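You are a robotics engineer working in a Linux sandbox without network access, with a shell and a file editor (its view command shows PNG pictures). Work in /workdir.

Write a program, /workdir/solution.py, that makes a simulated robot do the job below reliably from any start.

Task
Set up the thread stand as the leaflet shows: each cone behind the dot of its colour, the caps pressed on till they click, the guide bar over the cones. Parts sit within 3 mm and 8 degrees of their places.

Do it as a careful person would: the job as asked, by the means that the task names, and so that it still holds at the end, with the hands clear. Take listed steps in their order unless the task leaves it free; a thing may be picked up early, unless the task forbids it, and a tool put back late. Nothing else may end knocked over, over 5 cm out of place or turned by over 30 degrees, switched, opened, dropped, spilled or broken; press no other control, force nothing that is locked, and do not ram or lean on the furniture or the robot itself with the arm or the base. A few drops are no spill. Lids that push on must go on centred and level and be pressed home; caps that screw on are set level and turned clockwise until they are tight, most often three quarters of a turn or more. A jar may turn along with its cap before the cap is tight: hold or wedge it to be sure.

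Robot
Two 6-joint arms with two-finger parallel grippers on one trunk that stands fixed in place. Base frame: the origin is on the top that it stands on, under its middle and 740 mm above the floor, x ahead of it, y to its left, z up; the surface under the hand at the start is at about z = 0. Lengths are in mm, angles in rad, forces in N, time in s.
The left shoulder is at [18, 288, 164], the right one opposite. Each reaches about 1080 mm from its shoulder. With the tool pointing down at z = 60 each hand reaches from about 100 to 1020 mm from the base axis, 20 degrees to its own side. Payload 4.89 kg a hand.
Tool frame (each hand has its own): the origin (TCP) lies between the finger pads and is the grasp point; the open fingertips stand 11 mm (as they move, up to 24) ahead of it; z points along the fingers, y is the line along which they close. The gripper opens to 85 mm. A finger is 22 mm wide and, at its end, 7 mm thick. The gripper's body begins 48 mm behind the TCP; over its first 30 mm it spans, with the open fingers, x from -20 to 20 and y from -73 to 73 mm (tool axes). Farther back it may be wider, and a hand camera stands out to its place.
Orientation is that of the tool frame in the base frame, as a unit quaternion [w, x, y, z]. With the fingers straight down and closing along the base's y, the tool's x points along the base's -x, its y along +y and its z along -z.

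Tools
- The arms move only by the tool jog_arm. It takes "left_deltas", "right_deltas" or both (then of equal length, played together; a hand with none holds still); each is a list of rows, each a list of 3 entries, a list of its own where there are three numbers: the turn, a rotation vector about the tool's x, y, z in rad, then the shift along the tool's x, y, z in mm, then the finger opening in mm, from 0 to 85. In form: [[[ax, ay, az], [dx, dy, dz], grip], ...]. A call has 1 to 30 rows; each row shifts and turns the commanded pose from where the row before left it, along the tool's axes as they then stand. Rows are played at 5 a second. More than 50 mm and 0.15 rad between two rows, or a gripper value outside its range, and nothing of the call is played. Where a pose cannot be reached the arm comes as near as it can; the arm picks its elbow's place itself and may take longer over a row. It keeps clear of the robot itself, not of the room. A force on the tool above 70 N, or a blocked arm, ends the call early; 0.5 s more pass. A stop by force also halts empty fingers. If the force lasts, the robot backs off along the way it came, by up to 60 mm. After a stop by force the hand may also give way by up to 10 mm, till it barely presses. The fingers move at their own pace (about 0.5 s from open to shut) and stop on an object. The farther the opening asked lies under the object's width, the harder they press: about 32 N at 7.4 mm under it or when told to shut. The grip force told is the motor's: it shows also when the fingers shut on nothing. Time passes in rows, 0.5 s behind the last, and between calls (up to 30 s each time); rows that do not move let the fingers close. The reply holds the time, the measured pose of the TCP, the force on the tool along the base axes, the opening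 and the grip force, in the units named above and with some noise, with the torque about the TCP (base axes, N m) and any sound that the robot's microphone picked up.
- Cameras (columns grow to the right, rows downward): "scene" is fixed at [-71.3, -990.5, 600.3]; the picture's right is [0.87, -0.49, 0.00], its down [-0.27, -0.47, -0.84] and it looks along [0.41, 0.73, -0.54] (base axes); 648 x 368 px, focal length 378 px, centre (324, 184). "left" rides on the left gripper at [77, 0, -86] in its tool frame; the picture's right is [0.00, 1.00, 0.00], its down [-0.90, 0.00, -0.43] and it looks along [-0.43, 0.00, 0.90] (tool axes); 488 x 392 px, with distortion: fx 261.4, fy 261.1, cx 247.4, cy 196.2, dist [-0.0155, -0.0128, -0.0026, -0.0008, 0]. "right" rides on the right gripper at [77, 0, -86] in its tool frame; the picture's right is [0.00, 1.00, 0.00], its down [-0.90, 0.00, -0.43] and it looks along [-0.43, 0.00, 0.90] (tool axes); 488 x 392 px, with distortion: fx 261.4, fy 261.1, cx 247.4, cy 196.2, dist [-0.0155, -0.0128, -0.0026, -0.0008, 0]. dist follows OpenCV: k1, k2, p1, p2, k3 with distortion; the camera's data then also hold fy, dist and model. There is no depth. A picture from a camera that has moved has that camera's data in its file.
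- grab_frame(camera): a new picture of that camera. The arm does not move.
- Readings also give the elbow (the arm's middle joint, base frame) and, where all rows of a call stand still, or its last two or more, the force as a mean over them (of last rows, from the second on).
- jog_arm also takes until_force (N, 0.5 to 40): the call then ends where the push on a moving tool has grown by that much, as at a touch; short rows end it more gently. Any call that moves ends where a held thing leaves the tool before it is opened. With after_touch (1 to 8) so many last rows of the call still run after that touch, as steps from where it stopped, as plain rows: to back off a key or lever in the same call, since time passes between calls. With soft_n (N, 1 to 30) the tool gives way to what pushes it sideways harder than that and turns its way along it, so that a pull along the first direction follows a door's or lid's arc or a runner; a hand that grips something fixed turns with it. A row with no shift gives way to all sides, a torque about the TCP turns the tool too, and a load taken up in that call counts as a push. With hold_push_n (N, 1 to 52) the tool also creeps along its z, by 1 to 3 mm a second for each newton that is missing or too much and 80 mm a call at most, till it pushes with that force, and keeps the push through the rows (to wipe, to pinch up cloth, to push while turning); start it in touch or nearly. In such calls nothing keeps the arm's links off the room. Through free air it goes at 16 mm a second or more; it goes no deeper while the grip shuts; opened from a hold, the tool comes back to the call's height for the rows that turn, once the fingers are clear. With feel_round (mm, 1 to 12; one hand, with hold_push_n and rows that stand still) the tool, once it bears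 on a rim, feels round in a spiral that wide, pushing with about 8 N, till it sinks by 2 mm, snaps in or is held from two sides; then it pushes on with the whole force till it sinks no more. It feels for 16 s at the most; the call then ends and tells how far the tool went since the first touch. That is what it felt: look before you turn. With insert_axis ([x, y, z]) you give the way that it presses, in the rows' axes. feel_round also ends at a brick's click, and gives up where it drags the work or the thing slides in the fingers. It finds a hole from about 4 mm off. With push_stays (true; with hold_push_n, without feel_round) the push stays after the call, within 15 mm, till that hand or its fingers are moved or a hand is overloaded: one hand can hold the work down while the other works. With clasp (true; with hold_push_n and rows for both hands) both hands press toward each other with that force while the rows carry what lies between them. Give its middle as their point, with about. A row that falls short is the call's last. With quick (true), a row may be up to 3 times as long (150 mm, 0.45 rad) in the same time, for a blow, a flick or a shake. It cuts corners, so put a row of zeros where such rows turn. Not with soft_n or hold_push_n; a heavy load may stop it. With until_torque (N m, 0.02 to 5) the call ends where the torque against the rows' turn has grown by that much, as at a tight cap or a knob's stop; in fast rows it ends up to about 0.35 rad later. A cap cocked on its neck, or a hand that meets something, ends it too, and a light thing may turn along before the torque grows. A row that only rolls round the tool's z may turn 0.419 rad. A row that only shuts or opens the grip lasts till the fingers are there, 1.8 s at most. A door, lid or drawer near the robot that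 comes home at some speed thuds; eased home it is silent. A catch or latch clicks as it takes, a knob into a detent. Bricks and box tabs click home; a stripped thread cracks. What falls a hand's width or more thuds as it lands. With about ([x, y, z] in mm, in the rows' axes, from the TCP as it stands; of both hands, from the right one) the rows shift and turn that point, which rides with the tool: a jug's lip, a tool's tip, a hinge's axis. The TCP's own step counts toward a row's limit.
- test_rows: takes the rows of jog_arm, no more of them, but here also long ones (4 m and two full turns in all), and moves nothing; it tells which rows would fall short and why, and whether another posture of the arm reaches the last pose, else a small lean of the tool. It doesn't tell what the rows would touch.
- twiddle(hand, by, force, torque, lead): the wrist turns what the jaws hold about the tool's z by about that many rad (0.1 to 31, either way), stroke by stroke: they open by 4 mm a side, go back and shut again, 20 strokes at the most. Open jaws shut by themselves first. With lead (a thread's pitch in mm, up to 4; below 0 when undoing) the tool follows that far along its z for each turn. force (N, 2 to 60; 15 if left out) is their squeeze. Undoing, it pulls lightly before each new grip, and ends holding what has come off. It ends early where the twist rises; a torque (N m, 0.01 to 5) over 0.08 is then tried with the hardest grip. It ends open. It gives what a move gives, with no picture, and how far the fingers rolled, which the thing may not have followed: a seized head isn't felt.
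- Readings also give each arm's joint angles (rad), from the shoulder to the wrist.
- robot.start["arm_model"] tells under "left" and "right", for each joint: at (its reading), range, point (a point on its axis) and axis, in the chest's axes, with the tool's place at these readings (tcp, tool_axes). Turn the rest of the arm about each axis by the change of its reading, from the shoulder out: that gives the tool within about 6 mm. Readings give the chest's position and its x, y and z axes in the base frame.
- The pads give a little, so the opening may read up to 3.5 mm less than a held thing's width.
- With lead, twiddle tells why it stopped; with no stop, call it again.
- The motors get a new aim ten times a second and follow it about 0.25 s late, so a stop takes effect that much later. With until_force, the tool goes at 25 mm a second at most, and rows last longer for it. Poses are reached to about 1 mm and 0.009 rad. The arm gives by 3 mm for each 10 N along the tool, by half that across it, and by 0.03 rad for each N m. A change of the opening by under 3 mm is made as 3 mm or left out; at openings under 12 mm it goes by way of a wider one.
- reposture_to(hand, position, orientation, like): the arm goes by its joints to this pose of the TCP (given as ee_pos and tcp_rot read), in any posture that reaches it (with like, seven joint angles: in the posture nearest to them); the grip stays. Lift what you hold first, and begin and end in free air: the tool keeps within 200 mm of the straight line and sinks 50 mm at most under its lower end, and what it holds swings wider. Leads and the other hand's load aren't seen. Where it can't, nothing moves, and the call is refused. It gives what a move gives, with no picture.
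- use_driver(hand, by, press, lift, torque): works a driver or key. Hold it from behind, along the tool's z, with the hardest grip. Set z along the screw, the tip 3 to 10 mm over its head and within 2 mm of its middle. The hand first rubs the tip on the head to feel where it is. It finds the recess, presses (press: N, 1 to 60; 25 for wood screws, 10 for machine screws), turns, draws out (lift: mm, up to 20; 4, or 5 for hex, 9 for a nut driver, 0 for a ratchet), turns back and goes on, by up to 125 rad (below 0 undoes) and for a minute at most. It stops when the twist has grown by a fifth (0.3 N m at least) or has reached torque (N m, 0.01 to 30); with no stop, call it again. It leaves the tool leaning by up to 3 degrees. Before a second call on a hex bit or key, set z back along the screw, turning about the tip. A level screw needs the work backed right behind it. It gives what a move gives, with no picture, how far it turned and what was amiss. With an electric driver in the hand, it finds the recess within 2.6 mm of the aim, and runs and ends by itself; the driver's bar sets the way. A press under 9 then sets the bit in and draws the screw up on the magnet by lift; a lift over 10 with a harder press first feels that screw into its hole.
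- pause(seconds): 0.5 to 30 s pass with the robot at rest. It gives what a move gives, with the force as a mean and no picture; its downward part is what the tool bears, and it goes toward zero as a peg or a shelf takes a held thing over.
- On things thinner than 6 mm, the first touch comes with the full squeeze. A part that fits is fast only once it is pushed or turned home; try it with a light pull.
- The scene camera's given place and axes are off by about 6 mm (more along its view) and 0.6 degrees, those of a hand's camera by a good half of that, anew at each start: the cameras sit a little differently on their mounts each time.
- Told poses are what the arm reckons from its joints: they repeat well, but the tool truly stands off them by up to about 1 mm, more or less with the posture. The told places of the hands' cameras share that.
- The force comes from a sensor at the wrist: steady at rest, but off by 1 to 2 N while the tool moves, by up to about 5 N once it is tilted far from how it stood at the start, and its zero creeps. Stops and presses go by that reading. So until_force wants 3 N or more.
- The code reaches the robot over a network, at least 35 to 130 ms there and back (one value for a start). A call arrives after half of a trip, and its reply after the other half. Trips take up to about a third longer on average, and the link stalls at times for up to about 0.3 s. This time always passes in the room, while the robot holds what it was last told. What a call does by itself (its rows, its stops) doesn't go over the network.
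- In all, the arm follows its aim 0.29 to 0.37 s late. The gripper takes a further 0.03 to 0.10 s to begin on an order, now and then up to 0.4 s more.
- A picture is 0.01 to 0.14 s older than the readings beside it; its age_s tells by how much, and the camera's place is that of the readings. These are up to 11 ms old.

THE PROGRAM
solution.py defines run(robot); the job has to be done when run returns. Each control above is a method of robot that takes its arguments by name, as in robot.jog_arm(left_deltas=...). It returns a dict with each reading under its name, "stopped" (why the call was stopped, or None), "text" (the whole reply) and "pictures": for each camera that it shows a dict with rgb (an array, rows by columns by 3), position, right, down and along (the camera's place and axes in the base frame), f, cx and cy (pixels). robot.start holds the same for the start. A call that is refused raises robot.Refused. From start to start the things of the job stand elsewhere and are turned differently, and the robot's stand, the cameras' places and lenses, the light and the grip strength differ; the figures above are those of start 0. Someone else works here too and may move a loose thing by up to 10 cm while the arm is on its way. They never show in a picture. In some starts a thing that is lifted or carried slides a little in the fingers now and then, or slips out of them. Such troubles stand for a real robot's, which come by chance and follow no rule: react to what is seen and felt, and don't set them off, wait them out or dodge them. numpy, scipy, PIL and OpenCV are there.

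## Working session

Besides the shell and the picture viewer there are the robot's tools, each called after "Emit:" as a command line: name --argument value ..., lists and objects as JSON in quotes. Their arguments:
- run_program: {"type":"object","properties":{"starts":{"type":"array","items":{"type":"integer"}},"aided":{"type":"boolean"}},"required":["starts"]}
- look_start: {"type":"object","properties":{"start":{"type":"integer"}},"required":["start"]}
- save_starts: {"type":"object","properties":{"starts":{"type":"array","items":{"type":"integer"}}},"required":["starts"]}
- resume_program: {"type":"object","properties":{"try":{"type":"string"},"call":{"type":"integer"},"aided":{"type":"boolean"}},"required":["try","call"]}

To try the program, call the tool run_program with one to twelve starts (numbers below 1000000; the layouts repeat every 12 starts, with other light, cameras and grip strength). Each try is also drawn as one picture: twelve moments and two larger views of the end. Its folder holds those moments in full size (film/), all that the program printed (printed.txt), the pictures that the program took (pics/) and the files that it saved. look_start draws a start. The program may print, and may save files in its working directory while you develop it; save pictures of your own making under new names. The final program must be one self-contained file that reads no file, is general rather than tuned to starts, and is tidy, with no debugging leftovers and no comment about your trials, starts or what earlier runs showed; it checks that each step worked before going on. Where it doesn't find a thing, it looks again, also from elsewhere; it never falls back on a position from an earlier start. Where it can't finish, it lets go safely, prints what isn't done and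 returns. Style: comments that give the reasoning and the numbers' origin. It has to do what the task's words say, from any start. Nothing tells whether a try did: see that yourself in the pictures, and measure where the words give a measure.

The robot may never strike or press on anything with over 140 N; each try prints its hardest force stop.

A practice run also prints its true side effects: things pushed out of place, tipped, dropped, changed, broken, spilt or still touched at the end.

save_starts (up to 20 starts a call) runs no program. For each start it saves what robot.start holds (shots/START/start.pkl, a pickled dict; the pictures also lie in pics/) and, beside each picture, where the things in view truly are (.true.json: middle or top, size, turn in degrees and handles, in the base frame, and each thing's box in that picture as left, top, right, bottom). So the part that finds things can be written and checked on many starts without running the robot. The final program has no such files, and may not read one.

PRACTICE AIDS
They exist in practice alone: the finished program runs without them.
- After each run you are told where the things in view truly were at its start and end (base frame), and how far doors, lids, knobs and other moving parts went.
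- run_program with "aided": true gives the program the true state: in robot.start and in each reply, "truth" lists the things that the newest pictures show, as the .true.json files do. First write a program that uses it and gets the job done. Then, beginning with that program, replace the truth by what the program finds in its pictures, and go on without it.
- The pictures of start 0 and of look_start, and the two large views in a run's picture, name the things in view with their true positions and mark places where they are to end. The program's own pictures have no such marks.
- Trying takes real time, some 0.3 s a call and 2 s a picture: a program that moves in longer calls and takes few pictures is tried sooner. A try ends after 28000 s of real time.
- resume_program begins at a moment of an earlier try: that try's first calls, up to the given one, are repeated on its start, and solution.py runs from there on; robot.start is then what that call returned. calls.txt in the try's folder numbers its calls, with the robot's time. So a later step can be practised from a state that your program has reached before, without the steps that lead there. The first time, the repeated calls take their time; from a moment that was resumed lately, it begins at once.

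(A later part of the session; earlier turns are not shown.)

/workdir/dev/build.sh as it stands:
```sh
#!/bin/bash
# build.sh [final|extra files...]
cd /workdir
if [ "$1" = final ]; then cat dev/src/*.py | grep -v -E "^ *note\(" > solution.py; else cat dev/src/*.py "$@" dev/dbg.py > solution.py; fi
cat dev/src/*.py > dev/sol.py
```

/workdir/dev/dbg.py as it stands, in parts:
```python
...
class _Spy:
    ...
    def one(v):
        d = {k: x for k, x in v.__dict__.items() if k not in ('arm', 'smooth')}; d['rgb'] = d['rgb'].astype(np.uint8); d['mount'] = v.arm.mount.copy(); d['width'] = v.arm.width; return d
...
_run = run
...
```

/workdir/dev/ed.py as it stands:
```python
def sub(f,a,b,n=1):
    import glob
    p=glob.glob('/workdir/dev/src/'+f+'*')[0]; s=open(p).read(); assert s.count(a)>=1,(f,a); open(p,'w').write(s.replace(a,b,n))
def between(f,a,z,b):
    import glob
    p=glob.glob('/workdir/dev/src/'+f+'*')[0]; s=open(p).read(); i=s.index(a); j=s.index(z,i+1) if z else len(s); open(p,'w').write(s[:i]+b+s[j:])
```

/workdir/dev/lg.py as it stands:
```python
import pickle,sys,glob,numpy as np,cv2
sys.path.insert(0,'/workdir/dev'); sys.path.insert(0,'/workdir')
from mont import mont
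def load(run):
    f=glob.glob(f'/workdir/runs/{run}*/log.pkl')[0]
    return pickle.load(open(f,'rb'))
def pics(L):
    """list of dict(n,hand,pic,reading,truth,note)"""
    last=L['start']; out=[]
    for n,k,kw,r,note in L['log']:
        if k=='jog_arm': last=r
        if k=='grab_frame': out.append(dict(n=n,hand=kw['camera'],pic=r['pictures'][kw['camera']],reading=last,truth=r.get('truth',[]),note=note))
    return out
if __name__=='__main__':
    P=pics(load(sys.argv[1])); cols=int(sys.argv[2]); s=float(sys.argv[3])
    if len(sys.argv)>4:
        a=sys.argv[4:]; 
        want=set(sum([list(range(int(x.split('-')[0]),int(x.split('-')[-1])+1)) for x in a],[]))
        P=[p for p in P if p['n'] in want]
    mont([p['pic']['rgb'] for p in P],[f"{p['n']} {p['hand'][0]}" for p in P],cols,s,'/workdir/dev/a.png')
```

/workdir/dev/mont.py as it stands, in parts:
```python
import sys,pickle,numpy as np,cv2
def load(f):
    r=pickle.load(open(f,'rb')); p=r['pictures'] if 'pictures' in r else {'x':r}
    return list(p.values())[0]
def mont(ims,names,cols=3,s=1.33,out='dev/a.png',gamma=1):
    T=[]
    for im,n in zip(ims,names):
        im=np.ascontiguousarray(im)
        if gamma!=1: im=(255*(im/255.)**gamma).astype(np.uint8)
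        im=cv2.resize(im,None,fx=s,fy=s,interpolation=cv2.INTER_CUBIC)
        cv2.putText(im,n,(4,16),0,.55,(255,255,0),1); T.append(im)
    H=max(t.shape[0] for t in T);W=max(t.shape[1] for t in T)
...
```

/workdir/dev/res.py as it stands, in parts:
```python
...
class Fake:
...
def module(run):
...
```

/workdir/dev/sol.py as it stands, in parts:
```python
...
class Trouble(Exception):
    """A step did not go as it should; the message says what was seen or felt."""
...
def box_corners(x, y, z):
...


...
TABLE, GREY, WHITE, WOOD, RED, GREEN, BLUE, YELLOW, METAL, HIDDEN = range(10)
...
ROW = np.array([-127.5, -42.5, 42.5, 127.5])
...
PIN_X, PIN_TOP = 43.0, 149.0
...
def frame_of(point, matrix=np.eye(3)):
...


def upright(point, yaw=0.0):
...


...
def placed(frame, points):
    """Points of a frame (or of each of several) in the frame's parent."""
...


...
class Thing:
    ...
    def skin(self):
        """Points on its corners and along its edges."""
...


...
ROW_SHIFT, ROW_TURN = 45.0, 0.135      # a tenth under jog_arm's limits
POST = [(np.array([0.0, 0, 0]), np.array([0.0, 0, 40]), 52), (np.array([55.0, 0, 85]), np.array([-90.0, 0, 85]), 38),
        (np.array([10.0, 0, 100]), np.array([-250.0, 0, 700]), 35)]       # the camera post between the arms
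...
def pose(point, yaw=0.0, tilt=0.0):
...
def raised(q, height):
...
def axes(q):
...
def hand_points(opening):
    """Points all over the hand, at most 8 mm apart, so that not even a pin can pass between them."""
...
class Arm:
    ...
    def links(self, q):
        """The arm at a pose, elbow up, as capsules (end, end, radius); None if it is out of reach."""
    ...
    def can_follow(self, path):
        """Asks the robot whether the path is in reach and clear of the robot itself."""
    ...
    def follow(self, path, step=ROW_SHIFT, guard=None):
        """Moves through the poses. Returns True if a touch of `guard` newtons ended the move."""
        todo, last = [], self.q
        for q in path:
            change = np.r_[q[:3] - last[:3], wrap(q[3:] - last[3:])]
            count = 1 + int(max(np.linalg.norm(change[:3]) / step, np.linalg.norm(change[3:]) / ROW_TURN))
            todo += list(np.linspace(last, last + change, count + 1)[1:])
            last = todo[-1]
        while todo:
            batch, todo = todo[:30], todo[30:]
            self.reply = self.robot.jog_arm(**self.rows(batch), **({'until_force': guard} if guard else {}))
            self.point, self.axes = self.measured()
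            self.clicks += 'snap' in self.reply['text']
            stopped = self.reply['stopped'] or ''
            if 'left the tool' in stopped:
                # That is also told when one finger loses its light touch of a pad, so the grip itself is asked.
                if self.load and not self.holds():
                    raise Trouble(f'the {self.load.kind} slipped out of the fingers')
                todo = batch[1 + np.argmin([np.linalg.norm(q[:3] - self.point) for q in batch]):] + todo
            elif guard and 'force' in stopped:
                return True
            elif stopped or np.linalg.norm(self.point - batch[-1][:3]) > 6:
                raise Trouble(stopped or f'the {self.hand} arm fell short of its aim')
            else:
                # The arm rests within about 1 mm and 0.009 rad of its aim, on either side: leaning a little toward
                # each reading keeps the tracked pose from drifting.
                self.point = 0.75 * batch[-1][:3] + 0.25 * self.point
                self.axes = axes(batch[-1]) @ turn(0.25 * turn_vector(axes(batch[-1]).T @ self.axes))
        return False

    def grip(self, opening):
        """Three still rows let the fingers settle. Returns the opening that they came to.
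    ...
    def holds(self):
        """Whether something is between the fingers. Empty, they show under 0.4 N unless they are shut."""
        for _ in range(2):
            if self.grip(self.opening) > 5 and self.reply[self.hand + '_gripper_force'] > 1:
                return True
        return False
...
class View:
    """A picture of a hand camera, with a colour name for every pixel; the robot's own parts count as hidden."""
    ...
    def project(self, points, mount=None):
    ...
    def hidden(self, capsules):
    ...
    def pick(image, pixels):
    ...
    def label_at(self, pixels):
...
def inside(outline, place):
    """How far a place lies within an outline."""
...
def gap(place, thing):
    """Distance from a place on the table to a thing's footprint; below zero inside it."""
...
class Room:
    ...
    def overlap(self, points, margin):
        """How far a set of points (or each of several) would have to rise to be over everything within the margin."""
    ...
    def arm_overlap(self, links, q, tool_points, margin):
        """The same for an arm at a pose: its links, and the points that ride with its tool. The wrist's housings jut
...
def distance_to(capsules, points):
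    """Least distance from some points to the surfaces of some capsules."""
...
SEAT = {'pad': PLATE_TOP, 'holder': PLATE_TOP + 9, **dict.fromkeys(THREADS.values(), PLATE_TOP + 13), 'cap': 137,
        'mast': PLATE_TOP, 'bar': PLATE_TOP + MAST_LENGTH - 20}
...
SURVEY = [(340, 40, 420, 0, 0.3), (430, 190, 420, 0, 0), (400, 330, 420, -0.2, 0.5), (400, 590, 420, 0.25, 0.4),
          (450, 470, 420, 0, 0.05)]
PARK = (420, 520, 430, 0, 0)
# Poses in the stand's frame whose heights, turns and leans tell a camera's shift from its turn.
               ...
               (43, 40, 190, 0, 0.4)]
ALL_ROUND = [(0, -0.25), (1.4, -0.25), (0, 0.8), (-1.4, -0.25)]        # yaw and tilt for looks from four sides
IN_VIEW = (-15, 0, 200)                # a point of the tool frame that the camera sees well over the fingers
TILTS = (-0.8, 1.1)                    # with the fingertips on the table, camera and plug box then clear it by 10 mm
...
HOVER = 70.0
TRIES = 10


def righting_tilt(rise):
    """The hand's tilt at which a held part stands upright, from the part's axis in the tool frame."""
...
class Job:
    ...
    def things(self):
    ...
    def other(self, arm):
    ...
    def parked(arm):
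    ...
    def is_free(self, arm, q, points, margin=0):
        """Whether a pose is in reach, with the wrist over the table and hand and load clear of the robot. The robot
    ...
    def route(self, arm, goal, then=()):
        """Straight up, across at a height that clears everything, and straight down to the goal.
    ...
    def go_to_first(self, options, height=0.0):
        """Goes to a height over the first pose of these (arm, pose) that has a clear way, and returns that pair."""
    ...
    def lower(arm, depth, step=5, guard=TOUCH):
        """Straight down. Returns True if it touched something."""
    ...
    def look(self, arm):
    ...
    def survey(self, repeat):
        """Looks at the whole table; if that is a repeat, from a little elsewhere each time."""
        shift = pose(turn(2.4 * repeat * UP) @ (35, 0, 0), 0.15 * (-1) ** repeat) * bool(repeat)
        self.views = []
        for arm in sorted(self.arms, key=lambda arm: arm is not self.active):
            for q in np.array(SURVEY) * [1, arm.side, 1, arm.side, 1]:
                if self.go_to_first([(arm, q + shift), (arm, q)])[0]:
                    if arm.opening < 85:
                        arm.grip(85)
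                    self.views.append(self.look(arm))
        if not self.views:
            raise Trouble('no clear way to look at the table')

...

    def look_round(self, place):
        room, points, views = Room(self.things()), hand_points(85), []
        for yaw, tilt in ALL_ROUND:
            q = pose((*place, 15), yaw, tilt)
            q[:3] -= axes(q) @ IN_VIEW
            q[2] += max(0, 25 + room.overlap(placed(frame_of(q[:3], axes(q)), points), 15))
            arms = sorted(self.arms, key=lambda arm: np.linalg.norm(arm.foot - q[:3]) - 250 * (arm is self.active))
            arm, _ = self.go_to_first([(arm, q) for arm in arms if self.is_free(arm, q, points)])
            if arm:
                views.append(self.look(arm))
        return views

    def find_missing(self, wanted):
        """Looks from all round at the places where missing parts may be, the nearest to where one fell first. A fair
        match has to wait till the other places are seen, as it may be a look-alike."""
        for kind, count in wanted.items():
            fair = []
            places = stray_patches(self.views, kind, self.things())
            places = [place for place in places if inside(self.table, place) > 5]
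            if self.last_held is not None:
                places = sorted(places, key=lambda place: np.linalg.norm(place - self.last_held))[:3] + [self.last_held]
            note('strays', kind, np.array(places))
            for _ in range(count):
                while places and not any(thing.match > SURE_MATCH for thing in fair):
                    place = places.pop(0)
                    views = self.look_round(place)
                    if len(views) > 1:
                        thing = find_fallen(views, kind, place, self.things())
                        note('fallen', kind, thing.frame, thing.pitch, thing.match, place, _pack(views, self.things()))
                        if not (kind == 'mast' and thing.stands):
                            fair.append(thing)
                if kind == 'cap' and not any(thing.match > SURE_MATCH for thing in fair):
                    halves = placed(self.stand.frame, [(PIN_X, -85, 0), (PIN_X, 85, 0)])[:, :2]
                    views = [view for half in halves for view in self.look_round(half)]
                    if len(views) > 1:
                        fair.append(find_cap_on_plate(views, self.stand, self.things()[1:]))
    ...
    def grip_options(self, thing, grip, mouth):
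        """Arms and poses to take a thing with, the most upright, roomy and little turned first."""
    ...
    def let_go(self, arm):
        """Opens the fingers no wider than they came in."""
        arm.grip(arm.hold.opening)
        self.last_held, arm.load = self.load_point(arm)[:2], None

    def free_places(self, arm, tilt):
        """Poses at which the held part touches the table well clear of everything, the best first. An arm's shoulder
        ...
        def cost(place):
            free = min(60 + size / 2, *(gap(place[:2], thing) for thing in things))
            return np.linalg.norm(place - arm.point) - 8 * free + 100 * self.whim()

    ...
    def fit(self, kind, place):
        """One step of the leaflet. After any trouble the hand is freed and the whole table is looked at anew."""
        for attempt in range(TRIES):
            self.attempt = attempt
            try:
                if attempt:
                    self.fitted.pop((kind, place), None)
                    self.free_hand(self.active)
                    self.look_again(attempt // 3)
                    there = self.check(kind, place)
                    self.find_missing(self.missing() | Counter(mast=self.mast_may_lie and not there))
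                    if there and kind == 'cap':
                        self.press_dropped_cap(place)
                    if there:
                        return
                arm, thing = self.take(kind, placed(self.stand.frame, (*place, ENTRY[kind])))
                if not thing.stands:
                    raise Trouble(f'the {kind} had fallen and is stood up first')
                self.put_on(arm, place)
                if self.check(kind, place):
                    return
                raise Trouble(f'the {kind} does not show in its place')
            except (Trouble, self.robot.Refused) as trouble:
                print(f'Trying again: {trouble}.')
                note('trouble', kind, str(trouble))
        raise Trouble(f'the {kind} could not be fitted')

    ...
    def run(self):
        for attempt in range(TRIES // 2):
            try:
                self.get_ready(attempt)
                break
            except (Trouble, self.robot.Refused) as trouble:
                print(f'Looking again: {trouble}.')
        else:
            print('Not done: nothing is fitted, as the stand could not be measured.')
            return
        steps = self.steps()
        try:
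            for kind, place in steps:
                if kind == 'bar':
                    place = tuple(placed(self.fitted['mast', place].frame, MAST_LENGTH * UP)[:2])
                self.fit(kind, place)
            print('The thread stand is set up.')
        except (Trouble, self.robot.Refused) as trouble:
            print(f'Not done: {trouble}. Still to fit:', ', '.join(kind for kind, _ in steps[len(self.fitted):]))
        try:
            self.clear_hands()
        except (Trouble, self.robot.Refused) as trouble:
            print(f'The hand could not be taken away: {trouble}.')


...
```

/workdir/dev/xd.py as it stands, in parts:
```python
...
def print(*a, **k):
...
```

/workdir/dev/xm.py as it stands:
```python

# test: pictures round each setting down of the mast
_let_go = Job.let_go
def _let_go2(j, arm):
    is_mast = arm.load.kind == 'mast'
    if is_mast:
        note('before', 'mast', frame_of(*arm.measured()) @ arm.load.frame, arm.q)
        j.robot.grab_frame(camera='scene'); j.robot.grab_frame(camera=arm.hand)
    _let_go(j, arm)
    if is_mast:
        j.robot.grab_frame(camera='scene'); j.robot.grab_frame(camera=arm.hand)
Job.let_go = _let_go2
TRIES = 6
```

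```bash
cd /workdir; python3 - <<'EOF'
import pickle,sys
sys.path.insert(0,'dev')
from mont import mont
ims=[];names=[]
for r in ('043','044'):
    o=pickle.load(open(f'runs/{r}_start75/out.pkl','rb'))
    for i in (1,2,4,5):
        ims.append(list(o[i]['pictures'].values())[0]['rgb']); names.append(f'{r} {i}')
    print(o[3]['text'][o[3]['text'].index('right_ee'):][:300])
mont(ims,names,4,0.75,'dev/a.png')
EOF
```

```text
right_ee_pos: [306.7, -306.7, 122.7]
right_tcp_rot: [0.262, 0.367, 0.886, -0.108]
right_contact_force: [-1.0, 0.7, -0.2]
right_mean force: [-0.79, 0.68, -0.09]
right_moment: [-0.14, -0.08, 0.01]
right_width: 25.9
right_gripper_force: 0.0
right_joint angles: [0.384, -0.442, 0.0, 2.693, 2.499, 2.094, 
right_ee_pos: [344.0, -319.8, 103.2]
right_tcp_rot: [-0.513, 0.002, 0.859, 0.0]
right_contact_force: [-1.6, -0.4, 1.9]
right_mean force: [-1.46, -0.29, 1.88]
right_moment: [-0.01, -0.37, -0.09]
right_width: 25.9
right_gripper_force: 0.1
right_joint angles: [-0.07, 0.351, 0.0, 1.937, 1.211, 1.63, -0.
```

View /workdir/dev/a.png

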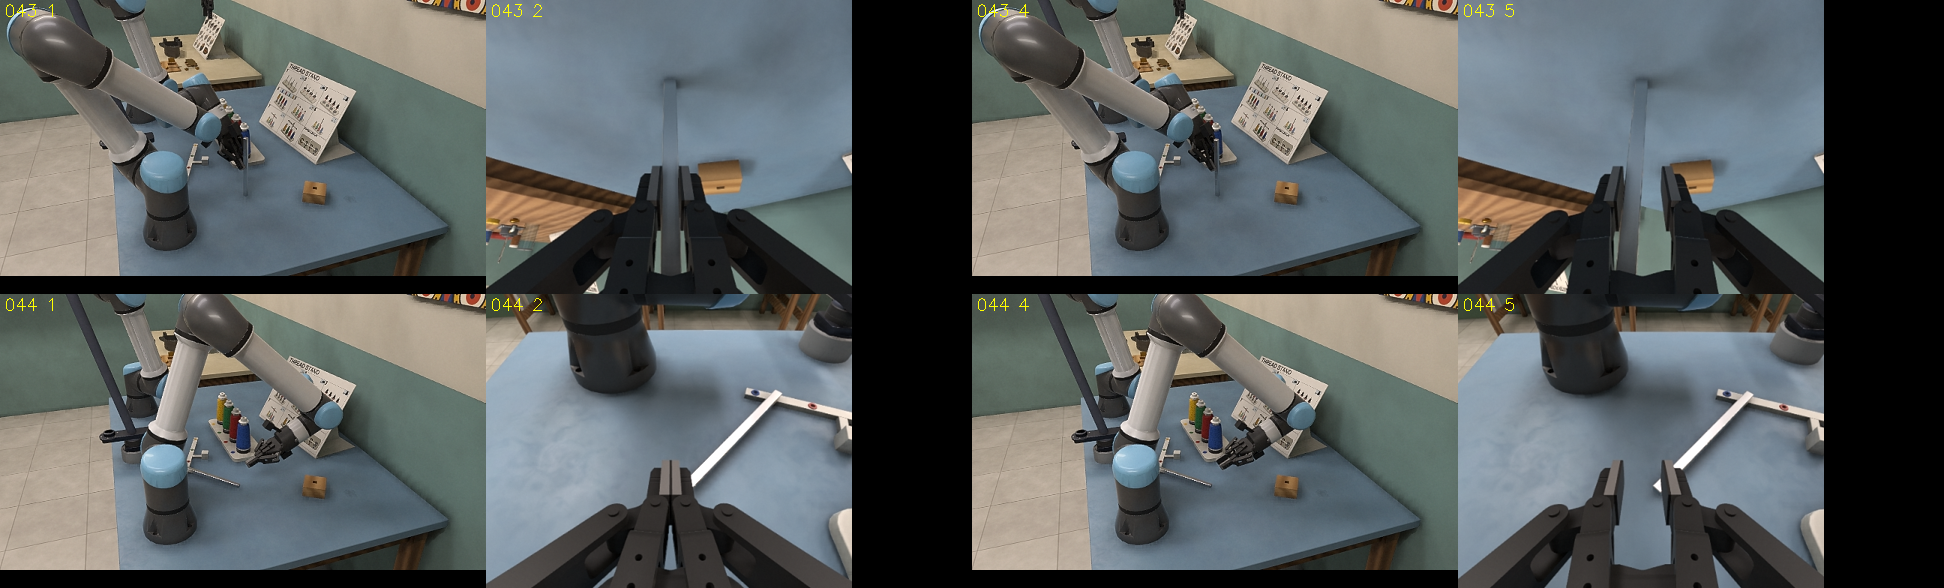

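```bash
cd /workdir/dev; cat > /tmp/e2.py <<'EOF'
import sys; sys.path.insert(0,'/workdir/dev')
from ed import *
# A: looks
sub('60', """ALL_ROUND = [(0, -0.25), (1.4, -0.25), (0, 0.8), (-1.4, -0.25)]        # yaw and tilt for looks from four sides
""", """# Yaw and tilt for looks from four sides, and for spare ones where an arm's foot or the leaflet is in the way.
ALL_ROUND = [(0, -0.25), (1.4, -0.25), (0, 0.8), (-1.4, -0.25), (0.9, 0.7), (-0.9, 0.7), (2.4, -0.3), (-2.4, -0.3),
             (0, 0.3)]
""")
between('60', "    def look_round(self, place):", "    def find_missing(self, wanted):", '''    def look_round(self, place):
        """Views of a place from up to four sides. If the hands can't get round it, those of the survey are added."""
        room, points, views = Room(self.things()), hand_points(85), []
        for yaw, tilt in itertools.takewhile(lambda _: len(views) < 4, ALL_ROUND):
            q = pose((*place, 15), yaw, tilt)
            q[:3] -= axes(q) @ IN_VIEW
            q[2] += max(0, 25 + room.overlap(placed(frame_of(q[:3], axes(q)), points), 15))
            arms = sorted(self.arms, key=lambda arm: np.linalg.norm(arm.foot - q[:3]) - 250 * (arm is self.active))
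            arm, _ = self.go_to_first([(arm, q) for arm in arms if self.is_free(arm, q, points)])
            if arm:
                views.append(self.look(arm))
        if len(views) < 2:
            views += [view for view in self.views if view.label_at(view.project(np.r_[place, 0])) != HIDDEN]
        return views

''')
sub('60', "                    if len(views) > 1:\n", "                    if views:\n", 2)
# D: empty fingers
sub('10', """            if 'left the tool' in stopped:
                # That is also told when one finger loses its light touch of a pad, so the grip itself is asked.
                if self.load and not self.holds():
                    raise Trouble(f'the {self.load.kind} slipped out of the fingers')
                todo =""", """            # A loss isn't always told, and is also told when one finger loses its light touch of a pad.
            if self.load and ('left the tool' in stopped or self.width < EMPTY) and not self.holds():
                raise Trouble(f'the {self.load.kind} slipped out of the fingers')
            if 'left the tool' in stopped:
                todo =""")
sub('10', "if self.grip(self.opening) > 5 and", "if self.grip(self.opening) > EMPTY and")
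sub('10', "POST = [", "EMPTY = 5.0                            # no part is so thin; the mast, at 12 mm, is the thinnest\nPOST = [")
# C: two-stage release
sub('60', '''        """Opens the fingers no wider than they came in."""
        arm.grip(arm.hold.opening)
''', '''        """Opens the fingers no wider than they came in. A mast on the table rocks as they leave it, and tips once it
        leans by 6 mm at their height; so they first wait at 2 mm from it."""
        if arm.load.kind == 'mast':
            for _ in range(2):
                arm.grip(arm.hold.width + 4)
        arm.grip(arm.hold.opening)
''')
sub('60', "TRIES = 10\n", "TRIES = 16                             # for one step; standing a fallen part up takes one or two of them\n")
sub('60', "for attempt in range(TRIES // 2):", "for attempt in range(TRIES // 3):")
sub('60', "free = min(60 + size / 2, *(gap(place[:2], thing) for thing in things))",
 "free = min(60 + size / 2, inside(self.table, place) - 50, *(gap(place[:2], thing) for thing in things))")
EOF
python3 /tmp/e2.py; cd ..; dev/build.sh; cat > /tmp/c3.py <<'EOF'
# load-to-own-arm clearance on the routes of past logs
import sys,glob; sys.path.insert(0,'/workdir/dev')
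from lg import *
import res
np.set_printoptions(linewidth=200,suppress=True,precision=2)
import io,contextlib
for run in sys.argv[1:]:
    L=load(run); m=res.module(run); F=res.Fake(L); route=m.Job.route; out=[]
    def hook(j,arm,goal,then=()):
        p=route(j,arm,goal,then)
        if p and arm.load:
            full=[*np.linspace(arm.q,p[0],6),*p[1:-1],*np.linspace(p[-2],p[-1],6)]
            o=j.other(arm); sk=arm.load.skin()
            c=[m.distance_to((arm.links(q) or [])[:3]+m.POST+o.links(j.parked(o)),m.placed(m.frame_of(q[:3],m.axes(q)),sk)) for q in full]
            if min(c)<45: out.append((arm.load.kind,round(c[0]),round(min(c[:6])),round(min(c[6:-6] or [999])),round(min(c[-6:]))))
        return p
    m.Job.route=hook
    try:
        with contextlib.redirect_stdout(io.StringIO()): m._run(F)
    except res.Stop: print('stop')
    print(run,out,flush=True)
EOF
ls runs | grep -E "^036"; (python3 /tmp/c3.py 036_start63 036_start64 036_start65 036_start66 > /tmp/o1.txt &) ; python3 /tmp/c3.py 036_start67 036_start68 036_start69 036_start70; sleep 20; cat /tmp/o1.txt
```

```text
036_start63
036_start64
036_start65
036_start66
036_start67
036_start68
036_start69
036_start70
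036_start67 [('pad', 95, 44, 86, 241)]
036_start68 [('pad', 13, 0, 87, 298), ('pad', 33, 33, 55, 232), ('pad', 22, 22, 54, 271)]
036_start69 [('pad', 35, 28, 65, 235)]
036_start70 [('holder', 32, 28, 57, 226), ('holder', 34, 34, 65, 237), ('bar', 49, 41, 101, 220)]
036_start63 [('pad', 31, 27, 52, 293)]
036_start64 [('pad', 16, 2, 80, 294)]
036_start65 [('pad', 17, 3, 89, 341), ('holder', 40, 27, 60, 207)]
036_start66 [('pad', 56, 25, 57, 221), ('pad', 57, 32, 54, 231), ('bar', 38, 29, 125, 213)]
```

```bash
cd /workdir/dev; cat > /tmp/e3.py <<'EOF'
import sys; sys.path.insert(0,'/workdir/dev')
from ed import *
between('60', "        for level in dict.fromkeys(levels):", "    def go_to_first(", '''        # A long load that brushes the arm turns in the fingers, so it gets a wider berth if there is one.
        for berth, level in itertools.product((25, 0) if arm.load else (0,), dict.fromkeys(levels)):
            path = [raised(q, level) for q in flat]
            is_clear = all(self.is_free(arm, q, points) and room.arm_overlap(arm.links(q), q, points, 15) < -19
                           and (not berth or self.is_free(arm, q, arm.load.skin(), berth)) for q in path[1:])
            if is_clear and arm.can_follow(path + [goal, *then]):
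                return path + [goal]
        return None

''')
EOF
python3 /tmp/e3.py; cd ..; dev/build.sh; cat dev/gp.py | head -60; cat dev/x3.py | head -40
```

```text
# gp.py RUN [calls]: grips that the planner has for the fallen parts found
from ff import *
L=load(sys.argv[1]); want=[int(x) for x in sys.argv[2:]]
class R: start=L['start']
for n,k,kw,r,notes in L['log']:
  for t in notes:
    if t[0]=='fallen' and t[4]>.45 and (not want or n in want):
        j=S.Job(R); T=[S.Thing(*u) for u in t[6]['things']]; j.stand=T[0]; j.loose=T[1:]; th=S.Thing(t[1],t[2]); j.active=j.arms[0]
        for g in ([S.GRIPS[th.kind]] if th.stands else S.FALLEN_GRIPS[th.kind]):
            t0=time.time(); o=j.grip_options(th,g,j.stand.point+[43,0,149]); print(n,th.kind,f'{th.pitch:.2f}',g.height,g.depth,len(o),o and (o[0][0].hand,np.round(o[0][1],1),round(S.wrap(o[0][1][3]-th.yaw,np.pi),2)),f'{time.time()-t0:.1f}s')

def run(robot):
    h = 'right' if robot.start['right_ee_pos'][2] < 100 else 'left'
    arm = Arm(robot, h); arm.opening = 64.0; q0 = arm.q; rng = np.random.default_rng(1)
    def pad():
        T = robot.grab_frame(camera=h)['truth']
        return min((u for u in T if u['name'] == 'felt pad'), key=lambda u: np.linalg.norm(np.subtract(u['centre'], arm.point)))
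    arm.follow([raised(arm.q, 30)]); u = pad()
    for sq in (46, 43, 40):
        out = []
        for i in range(14):
            t = Thing('pad', upright([*(u['centre'][:2] + rng.normal(0, .6, 2)), 0]))
            q = Job.grip_pose(t, GRIPS['pad'], q0[3], (0, .3)[i % 2])
            arm.follow([raised(q, 25)]); arm.follow([q], 5, TOUCH)
            arm.grip(sq); a = bool(arm.reply['stopped']); arm.holds(); b = bool(arm.reply['stopped']); w, g = arm.width, arm.reply[h + '_gripper_force']
            arm.load = t; s = ''
            try:
                arm.follow([raised(arm.q, 40)], 10); arm.follow([raised(q, 45) + [0, 0, 0, .4, 0], raised(q, 80), raised(q, 45), raised(q, 6)])
                u2 = pad(); s = f"t{u2['tilt']}z{u2['centre'][2] - arm.point[2] + q[2]:.0f}"
                arm.follow([raised(q, 1)], 5)
            except Trouble: s = 'SLIP'
            arm.load = None; arm.grip(64); arm.follow([raised(q, 30)]); u = pad()
            out.append(f"{'x' * a}{'y' * b}{w}/{g} {s}")
        print(sq, ' | '.join(out))
```

```bash
cd /workdir; cat > /tmp/c4.py <<'EOF'
import sys,glob,io,contextlib; sys.path.insert(0,'/workdir/dev')
from lg import *
import res, sol as S
run=sys.argv[1]
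L=load(run); m=res.module(run); F=res.Fake(L); J=[]
def hook(j,*a): J.append(j); raise res.Stop
m.Job.fit=hook
try: m._run(F)
except res.Stop: pass
j0=J[0]; print('table',j0.table[:,0].min(0),j0.table[:,0].max(0))
class R: start=L['start']
j=S.Job(R); j.stand=S.Thing('stand',j0.stand.frame); j.leaflet=S.Thing('leaflet',j0.leaflet.frame); j.active=j.arms[0]
room=S.Room(j.things()); pts=S.hand_points(85)
ys=np.arange(-720,721,40)
print('      '+''.join(f'{y:<4d}' if i%2==0 else '    ' for i,y in enumerate(ys)))
for x in list(range(-40,281,40))+[520,600,640]:
    s=''
    for y in ys:
        p=np.array([x,y,0.])
        if min(np.linalg.norm(p-a.foot) for a in j.arms)<100 or np.hypot(x,y)<78 or S.inside(j0.table,p)<0 or min(S.gap(p,t) for t in j.things())<25: s+=' .  '; continue
        seen=sum(v.label_at(v.project(p+[0,0,5]))!=S.HIDDEN for v in j0.views)
        n=0
        for yaw,tilt in S.ALL_ROUND:
            q=S.pose((x,y,15),yaw,tilt); q[:3]-=S.axes(q)@S.IN_VIEW
            q[2]+=max(0,25+room.overlap(S.placed(S.frame_of(q[:3],S.axes(q)),pts),15))
            n+=any(j.is_free(a,q,pts) for a in j.arms)
        th=S.Thing(sys.argv[2],S.upright(p)); j.loose=[th]
        o=j.grip_options(th,S.GRIPS[th.kind],S.placed(j.stand.frame,(43,0,149))); j.loose=[]
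        s+=f"{min(seen,9)}{n}{'+' if o else 'X'} "
    print(f'{x:4d}  '+s,flush=True)
EOF
time python3 /tmp/c4.py 041_start75 holder
```

```text
table [ -30. -650.] [759. 652.]
      -720    -640    -560    -480    -400    -320    -240    -160    -80     0       80      160     240     320     400     480     560     640     720 
 -40   .   .   .   .   .   .   .   .   .   .   .   .   .   .   .   .   .   .   .   .   .   .   .   .   .   .   .   .   .   .   .   .   .   .   .   .   .  
   0   .   .  27+ 26+ 26+ 05+  .   .   .   .  14+ 15+ 05+ 05+ 06+ 17+ 16+  .   .   .  16+ 17+ 06+ 05+ 15+ 15+ 24+  .   .   .   .  05+ 26+ 26+ 27+  .   .  
  40   .   .  27+ 27+ 26+ 14+  .   .   .   .  25+ 25+ 26+ 36+ 37+ 48+ 36+  .   .   .  36+ 48+ 37+ 26+ 26+ 25+ 25+  .   .   .   .  14+ 26+ 27+ 27+  .   .  
  80   .   .  28+ 27+ 25+ 25+  .   .   .   .  24+ 36+ 36+ 36+ 37+ 48+ 47+ 48+ 48X 48+ 47+ 48+ 37+ 36+ 36+ 36+ 14+  .   .   .   .  25+ 25+ 27+ 28+  .   .  
 120   .   .  28+ 27+ 27+ 27+  .   .   .   .  45+ 36+ 36+ 37+ 37+ 48+ 49+ 58+ 48+ 48+ 49+ 48+ 37+ 37+ 36+ 36+ 45+  .   .   .   .  27+ 27+ 27+ 28+  .   .  
 160   .   .  28+ 27+ 27+ 27+ 37+ 36+ 36+ 37+ 47+ 48+ 38+ 38+ 39+ 49+ 59+ 59+ 59+ 59+ 59+ 49+ 39+ 38+ 38+ 48+ 47+ 37+ 36+ 36+ 37+ 27+ 27+ 27+ 28+  .   .  
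 200   .   .  29+ 27+ 28+ 37+ 37+ 47+ 47+ 47+ 47+ 48+ 48+ 48+ 59+ 59+ 59+ 59+ 49+ 59+ 59+ 59+ 49+ 48+ 48+ 48+ 47+ 47+ 47+ 47+ 37+ 27+ 28+ 27+ 29+  .   .  
 240   .   .  29+ 29+ 28+ 38+ 38+ 48+ 47+ 47+ 47+ 48+ 48+ 49+ 59+ 59+ 69+ 59+ 49+ 59+ 59+ 59+ 59+ 59+ 48+ 48+ 47+ 47+ 47+ 48+ 38+ 28+ 28+ 29+ 29+  .   .  
 280   .   .  39+ 49+ 48+ 58+ 58+ 69+ 68+ 68+ 69+ 69+ 69+ 79+ 89+ 89+ 89+ 69+ 69+ 79+ 89+ 89+ 89+ 79+ 69+ 69+ 69+ 68+ 68+ 69+ 58+ 58+ 48+ 39+ 39+  .   .  
 520   .   .  49+ 39+ 49+ 49+ 59+ 59+ 49+ 49+ 59+ 59+ 59+ 59+ 68+ 68+ 58+ 58+ 68+ 58+ 58+ 68+ 68+ 59+ 59+ 59+ 49+ 49+ 49+ 59+ 59+ 49+ 39+ 39+ 49+  .   .  
 600   .   .  38+ 38+ 38+ 38+ 28+ 38+ 38+ 38+ 48+ 58+ 58+ 58+  .   .   .   .   .   .   .   .   .   .  57+ 58+ 48+ 38+ 38+ 38+ 38+ 38+ 38+ 38+ 38+  .   .  
 640   .   .  36+ 36+ 36+ 36+ 36+ 36+ 26+ 36+ 36+ 36+  .   .   .   .   .   .   .   .   .   .   .   .  46+ 36+ 36+ 36+ 26+ 36+ 36+ 36+ 36+ 36+ 36+  .   .  
real	2m26.431s
user	2m24.974s
sys	0m0.511s
```

```bash
cd /workdir; cat > /tmp/c5.py <<'EOF'
import sys,glob,io,contextlib,itertools; sys.path.insert(0,'/workdir/dev')
from lg import *
import sol as S
L=load('041_start75')
class R: start=L['start']
j=S.Job(R); pic0=L['start']['pictures']['left']
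def cover(arm,q,P):
    v=S.View.__new__(S.View); v.arm=arm; v.tool=S.frame_of(q[:3],S.axes(q)); v.told_point=S.placed(v.tool,(77,0,-86))
    v.told_axes=S.axes(q)@np.array([(0,1,0),(-.902,0,-.431),(-.431,0,.902)]).T
    v.focal=np.array([261,261.]); v.centre=np.array([244,196.]); v.distortion=[0]*5; v.rgb=np.zeros((392,488,3))
    o=j.other(arm); arm.mount[0]=1e-6
    h=v.hidden(S.POST+arm.links(q)[:5]+o.links(j.parked(o))); h[[0,-1]]=h[:,[0,-1]]=True
    return np.all([~v.pick(h,v.project(P+d)) for d in [(0,0,5),(20,0,0),(-20,0,0),(0,20,0),(0,-20,0)]],0)
xs=np.arange(-20,141,20); ys=np.arange(-640,641,20)
P=S.box_corners(xs,ys,(0,)); valid=np.array([min(np.linalg.norm(p-a.foot) for a in j.arms)>100 and np.hypot(*p[:2])>80 for p in P])
def both(q):
    return sum(cover(a,np.array(q)*[1,a.side,1,a.side,1],P).astype(int) for a in j.arms)
base=sum(both(q) for q in S.SURVEY)
def show(c):
    for i,x in enumerate(xs): print(f'{x:4d}',''.join(str(min(9,n)) if ok else '.' for n,ok in zip(c.reshape(len(xs),-1)[i],valid.reshape(len(xs),-1)[i])))
show(base); pts=S.hand_points(85)
for rnd in range(2):
    res=[]
    for q in itertools.product((100,180,260,340),(0,80,160,560,640,720),(420,),(-0.8,-0.4,0,0.4,0.8),(0.1,0.4,0.7)):
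        if not j.is_free(j.arms[0],np.array(q,float),pts,30): continue
        c=both(q); res.append((((base==0)&valid&(c>0)).sum()+0.3*((base==1)&valid&(c>0)).sum(),q))
    res.sort(reverse=True); print(res[:4]); base=base+both(res[0][1]); show(base)
EOF
time python3 /tmp/c5.py
```

```text
 -20 00000000.......00000000000111.......11100000000000.......00000000
   0 1111000.........000000000011.........110000000000.........0001111
  20 2222200.........0000000001110.......0111000000000.........0022222
  40 2222210.........0222222233332.......2333322222220.........0122222
  60 222222...........2222233333332.....2333333322222...........222222
  80 2222220.........0233333333344432.2344333333333320.........0222222
 100 2222222.........133333333334444444444433333333331.........2222222
 120 2222222.........133333333334444444444433333333331.........2222222
 140 22222222.......23333333333344444444444333333333332.......22222222
[(np.float64(68.0), (100, 80, 420, -0.4, 0.1)), (np.float64(67.7), (100, 80, 420, -0.8, 0.4)), (np.float64(67.4), (260, 80, 420, -0.8, 0.4)), (np.float64(67.4), (180, 80, 420, 0, 0.4))]
 -20 00000000.......12222222222222.......22222222222221.......00000000
   0 1111000.........222222222232.........232222222222.........0001111
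  20 2222200.........1222222223331.......1333222222221.........0022222
  40 2222210.........0344444455553.......3555544444430.........0122222
  60 222222...........3444455555543.....3455555544443...........222222
  80 2222220.........0355555555565532.2355555555555530.........0222222
 100 2222222.........255555555556655444556655555555552.........2222222
 120 2222222.........355555555556665545566655555555553.........2222222
 140 22222222.......35555555555566666666666555555555553.......22222222
[(np.float64(31.0), (260, 640, 420, 0.4, 0.7)), (np.float64(31.0), (260, 560, 420, -0.4, 0.4)), (np.float64(31.0), (180, 720, 420, 0.4, 0.4)), (np.float64(31.0), (180, 640, 420, 0.4, 0.7))]
 -20 11111111.......12222222222222.......22222222222221.......11111111
   0 2222111.........222222222232.........232222222222.........1112222
  20 3333311.........1222222223331.......1333222222221.........1133333
  40 3333321.........0344444455553.......3555544444430.........1233333
  60 333333...........3444455555543.....3455555544443...........333333
  80 3333330.........0355555555565532.2355555555555530.........0333333
 100 3333333.........255555555556655444556655555555552.........3333333
 120 3333333.........355555555556665545566655555555553.........3333333
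 140 33333333.......35555555555566666666666555555555553.......33333333
real	0m14.937s
user	0m14.911s
sys	0m0.134s
```

```bash
cd /workdir/dev; cat > /tmp/e4.py <<'EOF'
import sys; sys.path.insert(0,'/workdir/dev')
from ed import *
sub('60', "PARK = (", "BESIDE_FEET = [(260, 640, 420, 0.4, 0.7), (180, 80, 420, 0, 0.4)]      # for the strip that the shoulders hide in those\nPARK = (")
sub('60', '''"""Looks at the whole table; if that is a repeat, from a little elsewhere each time."""''',
 '''"""Looks at the whole table; if that is a repeat, more fully and from a little elsewhere each time."""''')
sub('60', "for q in np.array(SURVEY) * [1, arm.side, 1, arm.side, 1]:", "for q in np.array(SURVEY + BESIDE_FEET * bool(repeat)) * [1, arm.side, 1, arm.side, 1]:")
EOF
python3 /tmp/e4.py; cd ..; sed -i 's/^TRIES = 6$//' dev/xm.py; dev/build.sh dev/xr75.py dev/xm.py; awk 'length>120' dev/sol.py | grep -v "note(" 
```

```text
(no output)
```

Emit:
resume_program --try "040_start75" --call 580 --aided true

```text
start 75: the program ran to its end; ended at 958 s after 147 calls; force stops 0; side effects: none; picture: runs/046_start75/film.png
truly, at the start (base frame, mm): thread stand base middle [390.0, 21.0, 74.0], turned -88.0 degrees; felt pad middle [194.0, 419.0, 5.0], turned -10.0 degrees; cone holder middle [408.0, -201.0, 24.0], turned 84.0 degrees; yellow thread cone middle [413.0, -355.0, 53.0], turned -119.0 degrees; felt pad middle [335.0, 412.0, 5.0], turned 12.0 degrees; cone holder middle [449.0, -558.0, 24.0], turned 130.0 degrees; green thread cone middle [429.0, 252.0, 53.0], turned -160.0 degrees; felt pad middle [511.0, 80.0, 5.0], turned 2.0 degrees; cone holder middle [278.0, -373.0, 24.0], turned -165.0 degrees; red thread cone middle [510.0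, -222.0, 53.0], turned -74.0 degrees; felt pad middle [159.0, 237.0, 5.0], turned 75.0 degrees; cone holder middle [390.0, -480.0, 24.0], turned 33.0 degrees; blue thread cone middle [545.0, 322.0, 53.0], turned -123.0 degrees; square mast middle [526.0, -400.0, 111.0], turned -122.0 degrees; thread guide bar middle [218.0, -77.0, 13.0], turned -111.0 degrees; spool cap middle [265.0, 264.0, 8.0], turned -71.0 degrees
truly, at the end (base frame, mm): thread stand base middle [390.0, 21.0, 74.0], turned -88.0 degrees; felt pad middle [379.0, 148.0, 22.0], turned -13.0 degrees; yellow thread cone middle [379.0, 148.0, 83.0], turned -118.0 degrees; felt pad middle [380.0, 62.0, 22.0], turned 2.0 degrees; green thread cone middle [382.0, 64.0, 83.0], turned -158.0 degrees; felt pad middle [385.0, -107.0, 22.0], turned 13.0 degrees; red thread cone middle [384.0, -23.0, 83.0], turned -72.0 degrees; felt pad middle [383.0, -22.0, 22.0], turned 85.0 degrees; blue thread cone middle [385.0, -108.0, 83.0], turned -121.0 degrees; square mast middle [437.0, 22.0, 123.0], turned 2.0 degrees; thread guide bar middle [218.0, -77.0, 13.0], turned -111.0 degrees; spool cap middle [379.0, 148.0, 145.0], turned -67.0 degrees; spool cap middle [386.0, -107.0, 145.0], turned -90.0 degrees; spool cap middle [381.0, 63.0, 145.0], turned -94.0 degrees; spool cap middle [383.0, -22.0, 145.0], turned -109.0 degrees; mast holder middle [526.0, -400.0, 18.0], turned -122.0 degrees
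Trying again: the mast is not in its block.
Trying again: the mast had fallen and is stood up first.
Not done: end of test. Still to fit: bar
cpu 11
```

```bash
cd /workdir; cat > dev/xn.py <<'EOF'

# test: topple the mast again and again
TRIES = 45
_enter = Job.enter; _n = [0]; _rng = np.random.default_rng(int(_seed))
def _enter2(j, arm, place):
    if _n[0] >= 8: return _enter(j, arm, place)
    _n[0] += 1
    P = [q for _, q in itertools.islice(j.free_places(arm, righting_tilt(arm.load.frame[:3, 2]) + 0.2), 60)]
    _rng.shuffle(P); j.go_to_first([(arm, q) for q in P], 10); j.lower(arm, 14); j.let_go(arm); j.robot.pause(seconds=1)
    raise Trouble('toppled')
Job.enter = _enter2
_sd = Job.set_down
def _sd2(j, arm):
    q0 = arm.q; _sd(j, arm); q = arm.q
    T = lambda: [(t['tilt']) for t in j.robot.grab_frame(camera='scene')['truth'] + j.robot.grab_frame(camera=arm.hand)['truth'] if 'square' in t['name']][:1]
    a = T(); arm.follow([raised(arm.q, 140)]); j.robot.pause(seconds=1)
    _print('set', round(q0[4], 2), '->', round(q[4], 2), a, T())
Job.set_down = _sd2
_print = print
def print(*a, **k):
    if 'toppled' not in str(a[0]) and 'had fallen' not in str(a[0]): _print(*a, **k)
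EOF
sed -i 's/int(_seed)/1/' dev/xn.py; dev/build.sh dev/xr75.py dev/xn.py; sed -i 's/self.attempt = attempt$/self.attempt = min(attempt, 2)/; s/self.look_again(attempt \/\/ 3)/self.look_again(0)/' solution.py
```

```text
(no output)
```

Emit:
resume_program --try "040_start75" --call 580 --aided true

```text
start 75: the program ran to its end; ended at 3269 s after 1996 calls; force stops 0; side effects: none; picture: runs/047_start75/film.png
truly, at the start (base frame, mm): thread stand base middle [390.0, 21.0, 74.0], turned -88.0 degrees; felt pad middle [194.0, 419.0, 5.0], turned -10.0 degrees; cone holder middle [408.0, -201.0, 24.0], turned 84.0 degrees; yellow thread cone middle [413.0, -355.0, 53.0], turned -119.0 degrees; felt pad middle [335.0, 412.0, 5.0], turned 12.0 degrees; cone holder middle [449.0, -558.0, 24.0], turned 130.0 degrees; green thread cone middle [429.0, 252.0, 53.0], turned -160.0 degrees; felt pad middle [511.0, 80.0, 5.0], turned 2.0 degrees; cone holder middle [278.0, -373.0, 24.0], turned -165.0 degrees; red thread cone middle [510.0, -222.0, 53.0], turned -74.0 degrees; felt pad middle [159.0, 237.0, 5.0], turned 75.0 degrees; cone holder middle [390.0, -480.0, 24.0], turned 33.0 degrees; blue thread cone middle [545.0, 322.0, 53.0], turned -123.0 degrees; square mast middle [526.0, -400.0, 111.0], turned -122.0 degrees; thread guide bar middle [218.0, -77.0, 13.0], turned -111.0 degrees; spool cap middle [265.0, 264.0, 8.0], turned -71.0 degrees
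truly, at the end (base frame, mm): thread stand base middle [390.0, 21.0, 74.0], turned -88.0 degrees; felt pad middle [379.0, 148.0, 22.0], turned -13.0 degrees; cone holder middle [385.0, -106.0, 50.0], turned 79.0 degrees; yellow thread cone middle [379.0, 148.0, 83.0], turned -118.0 degrees; felt pad middle [380.0, 62.0, 22.0], turned 2.0 degrees; green thread cone middle [382.0, 64.0, 83.0], turned -158.0 degrees; felt pad middle [385.0, -107.0, 22.0], turned 13.0 degrees; red thread cone middle [384.0, -23.0, 83.0], turned -72.0 degrees; felt pad middle [383.0, -22.0, 22.0], turned 85.0 degrees; blue thread cone middle [385.0, -106.0, 83.0], turned -117.0 degrees; square mast middle [437.0, 22.0, 123.0], turned 92.0 degrees; thread guide bar middle [218.0, -77.0, 13.0], turned -111.0 degrees; spool cap middle [379.0, 148.0, 145.0], turned -67.0 degrees; spool cap middle [386.0, -107.0, 145.0], turned -90.0 degrees; spool cap middle [381.0, 63.0, 145.0], turned -94.0 degrees; spool cap middle [383.0, -22.0, 145.0], turned -109.0 degrees
Trying again: the mast is not in its block.
set 0.8 -> -0.77 [168] [93]
Trying again: the fingers shut to 0.0 mm on the mast.
set 0.9 -> -0.68 [0] [0]
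set -0.5 -> 1.07 [0] [0]
Trying again: the mast slipped out of the fingers.
set -0.5 -> 1.07 [180] [180]
set 0.3 -> 0.3 [90] [90]
set 0.9 -> -0.67 [180] [180]
Trying again: the mast slipped out of the fingers.
set 0.8 -> -0.78 [180] [180]
set 0.8 -> -0.77 [0] [0]
set -0.6 -> 0.96 [90] [90]
Trying again: the fingers shut to 0.0 mm on the mast.
set 0.5 -> 0.5 [90] [90]
set -0.4 -> -0.4 [90] [90]
set 1.0 -> -0.57 [180] [180]
set -0.5 -> 1.07 [180] [180]
set 0.9 -> -0.67 [0] [0]
Not done: end of test. Still to fit: bar
cpu 171
```

```bash
cd /workdir; python3 dev/tr.py 047_start75 | grep -v -E "hole|strays|fallen mast|as muc" | cut -c1-200 | head -90
```

```text
6   # locate block [527.8 -399.2 0.0 lean 0.0 0.0] 0.94
6   # trouble mast the mast is not in its block
66   # trouble mast the mast had fallen and is stood up first
69   # set_down mast [305.413, -305.438, 157.232, -0.786, -0.77] -0.77
76 t877 r 4 g 26.0 [ 305.9 -305.4  257.5] w 25.9 gf 0.0 F [-0.8  0.7 -1.6]  heard: thud
134   # fallen bar [242.7 -85.6 0.4 lean -0.7 0.3] -0.01 0.72 [208.841, -113.955]
144   # trouble mast the fingers shut to 0.0 mm on the mast
198   # fallen bar [242.6 -85.6 -0.4 lean 0.0 0.0] -0.00 0.72 [208.765, -113.518]
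231   # trouble mast the mast had fallen and is stood up first
234   # set_down mast [305.242, -305.442, 159.884, -0.786, -0.679] -0.68
300   # trouble mast toppled
373   # trouble mast the mast had fallen and is stood up first
376   # set_down mast [343.573, -320.075, 151.556, -0.0, 1.071] 1.07
442   # trouble mast toppled
501 t1438 r 5 g 0.0 [ 320.7 -429.6   62.2] w 0.0 gf 23.9 F [-0.6 -1.1  0.9] stopped in row 5 (right hand): the held thing left the tool; the comma
504   # trouble mast the mast slipped out of the fingers
569   # trouble mast the mast had fallen and is stood up first
572   # set_down mast [343.378, -319.95, 150.983, -0.0, 1.071] 1.07
634 t1613 r 3 g 16.0 [ 400.5 -304.3  181.2] w 15.8 gf 0.1 F [-0.9  0.9  0.6]  heard: thud
638   # trouble mast toppled
698   # trouble mast the mast had fallen and is stood up first
701   # set_down mast [323.129, -319.875, 79.267, -0.001, 0.3] -1.17
772   # trouble mast the mast had fallen and is stood up first
775   # set_down mast [305.499, -305.474, 159.752, -0.785, -0.671] -0.67
837 t1872 r 3 g 16.0 [ 371.4 -269.1  181.1] w 15.8 gf 0.0 F [-0.5  0.2  1.1]  heard: thud
841   # trouble mast toppled
913   # trouble mast the mast had fallen and is stood up first
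915 t1972 r 24 g 0.0 [ 431.1 -189.2  219. ] w 0.0 gf 24.6 F [-0.7  0.3  1.2] stopped in row 5 (right hand): the held thing left the tool; the comma heard: thud
918   # trouble mast the mast slipped out of the fingers
995   # trouble mast the mast had fallen and is stood up first
998   # set_down mast [304.699, -304.574, 157.464, -0.785, -0.774] -0.77
1060 t2159 r 3 g 16.0 [ 349.1 -411.8  181.6] w 15.8 gf 0.0 F [0.1 0.2 1.2]  heard: thud
1064   # trouble mast toppled
1124   # trouble mast the mast had fallen and is stood up first
1127   # set_down mast [305.137, -305.112, 157.361, -0.786, -0.769] -0.77
1193   # trouble mast toppled
1274   # trouble mast the mast had fallen and is stood up first
1277   # set_down mast [343.591, -319.975, 151.682, 0.0, 0.966] 0.97
1279 t2435 r 3 g 16.0 [ 343.8 -319.8  112. ] w 15.8 gf 0.2 F [-1.4 -0.4  2.4]  heard: thud
1337   # trouble mast the fingers shut to 0.0 mm on the mast
1403   # trouble mast the mast had fallen and is stood up first
1406   # set_down mast [324.574, -324.674, 69.012, -0.785, 0.502] 2.07
1564   # trouble mast the mast had fallen and is stood up first
1567   # set_down mast [320.1, -324.383, 70.059, 1.571, -0.399] 1.17
1636   # trouble mast the mast had fallen and is stood up first
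1639   # set_down mast [306.721, -306.696, 161.964, -0.785, -0.571] -0.57
1701 t2891 r 3 g 16.0 [ 309.  -308.6  181.6] w 15.8 gf 0.1 F [-0.3  0.8  0.8]  heard: thud
1705   # trouble mast toppled
1777   # trouble mast the mast had fallen and is stood up first
1780   # set_down mast [343.159, -320.05, 150.9, -0.001, 1.068] 1.07
1842 t3074 r 3 g 16.0 [ 348.8 -309.1  181.5] w 15.8 gf 0.0 F [0.  1.1 1.6]  heard: thud
1846   # trouble mast toppled
1918   # trouble mast the mast had fallen and is stood up first
1921   # set_down mast [305.513, -305.488, 159.418, -0.786, -0.668] -0.67
1983   # load mast [438.7 24.1 87.2 lean -0.3 -0.1] [-0.302, 0.323, 0.042, -0.007] 0.69
1988   # load mast [437.7 22.4 45.2 lean 0.1 -0.2] [-0.637, -0.019, -0.096, 0.003] 0.73
1989   # seat mast 16.75 0
```

```bash
cd /workdir; cat > dev/x82.py <<'EOF'

_gr = Job.get_ready; _fm = Job.find_missing
def _ready(j, r):
    Job.find_missing = lambda j, w: None
    _gr(j, r); Job.find_missing = _fm
    for y in ROW: j.fitted['pad', (PIN_X, y)] = Thing('pad', frame_of((PIN_X, y, SEAT['pad'])))
    h = min((t for t in j.loose if t.kind == 'holder'), key=lambda t: np.linalg.norm(t.point - (192, -447, 0)))
    print(h.point); h.frame[:2, 3] = (176, -357)
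Job.get_ready = _ready
_fit = Job.fit
def _fit2(j, kind, place):
    if len(j.fitted) >= 8: raise Trouble('end of test')
    if (kind, place) not in j.fitted: _fit(j, kind, place)
Job.fit = _fit2
EOF
dev/build.sh dev/x82.py; sed -n 276,286p runs/040_start82/calls.txt
```

```text
276 217.9 s test_rows
277 222.6 s jog_arm
278 222.7 s grab_frame
279 223.7 s jog_arm
280 226.6 s jog_arm
281 226.7 s grab_frame
282 226.8 s test_rows
283 232.4 s jog_arm
284 234.1 s jog_arm
285 234.2 s grab_frame
286 234.3 s test_rows
```

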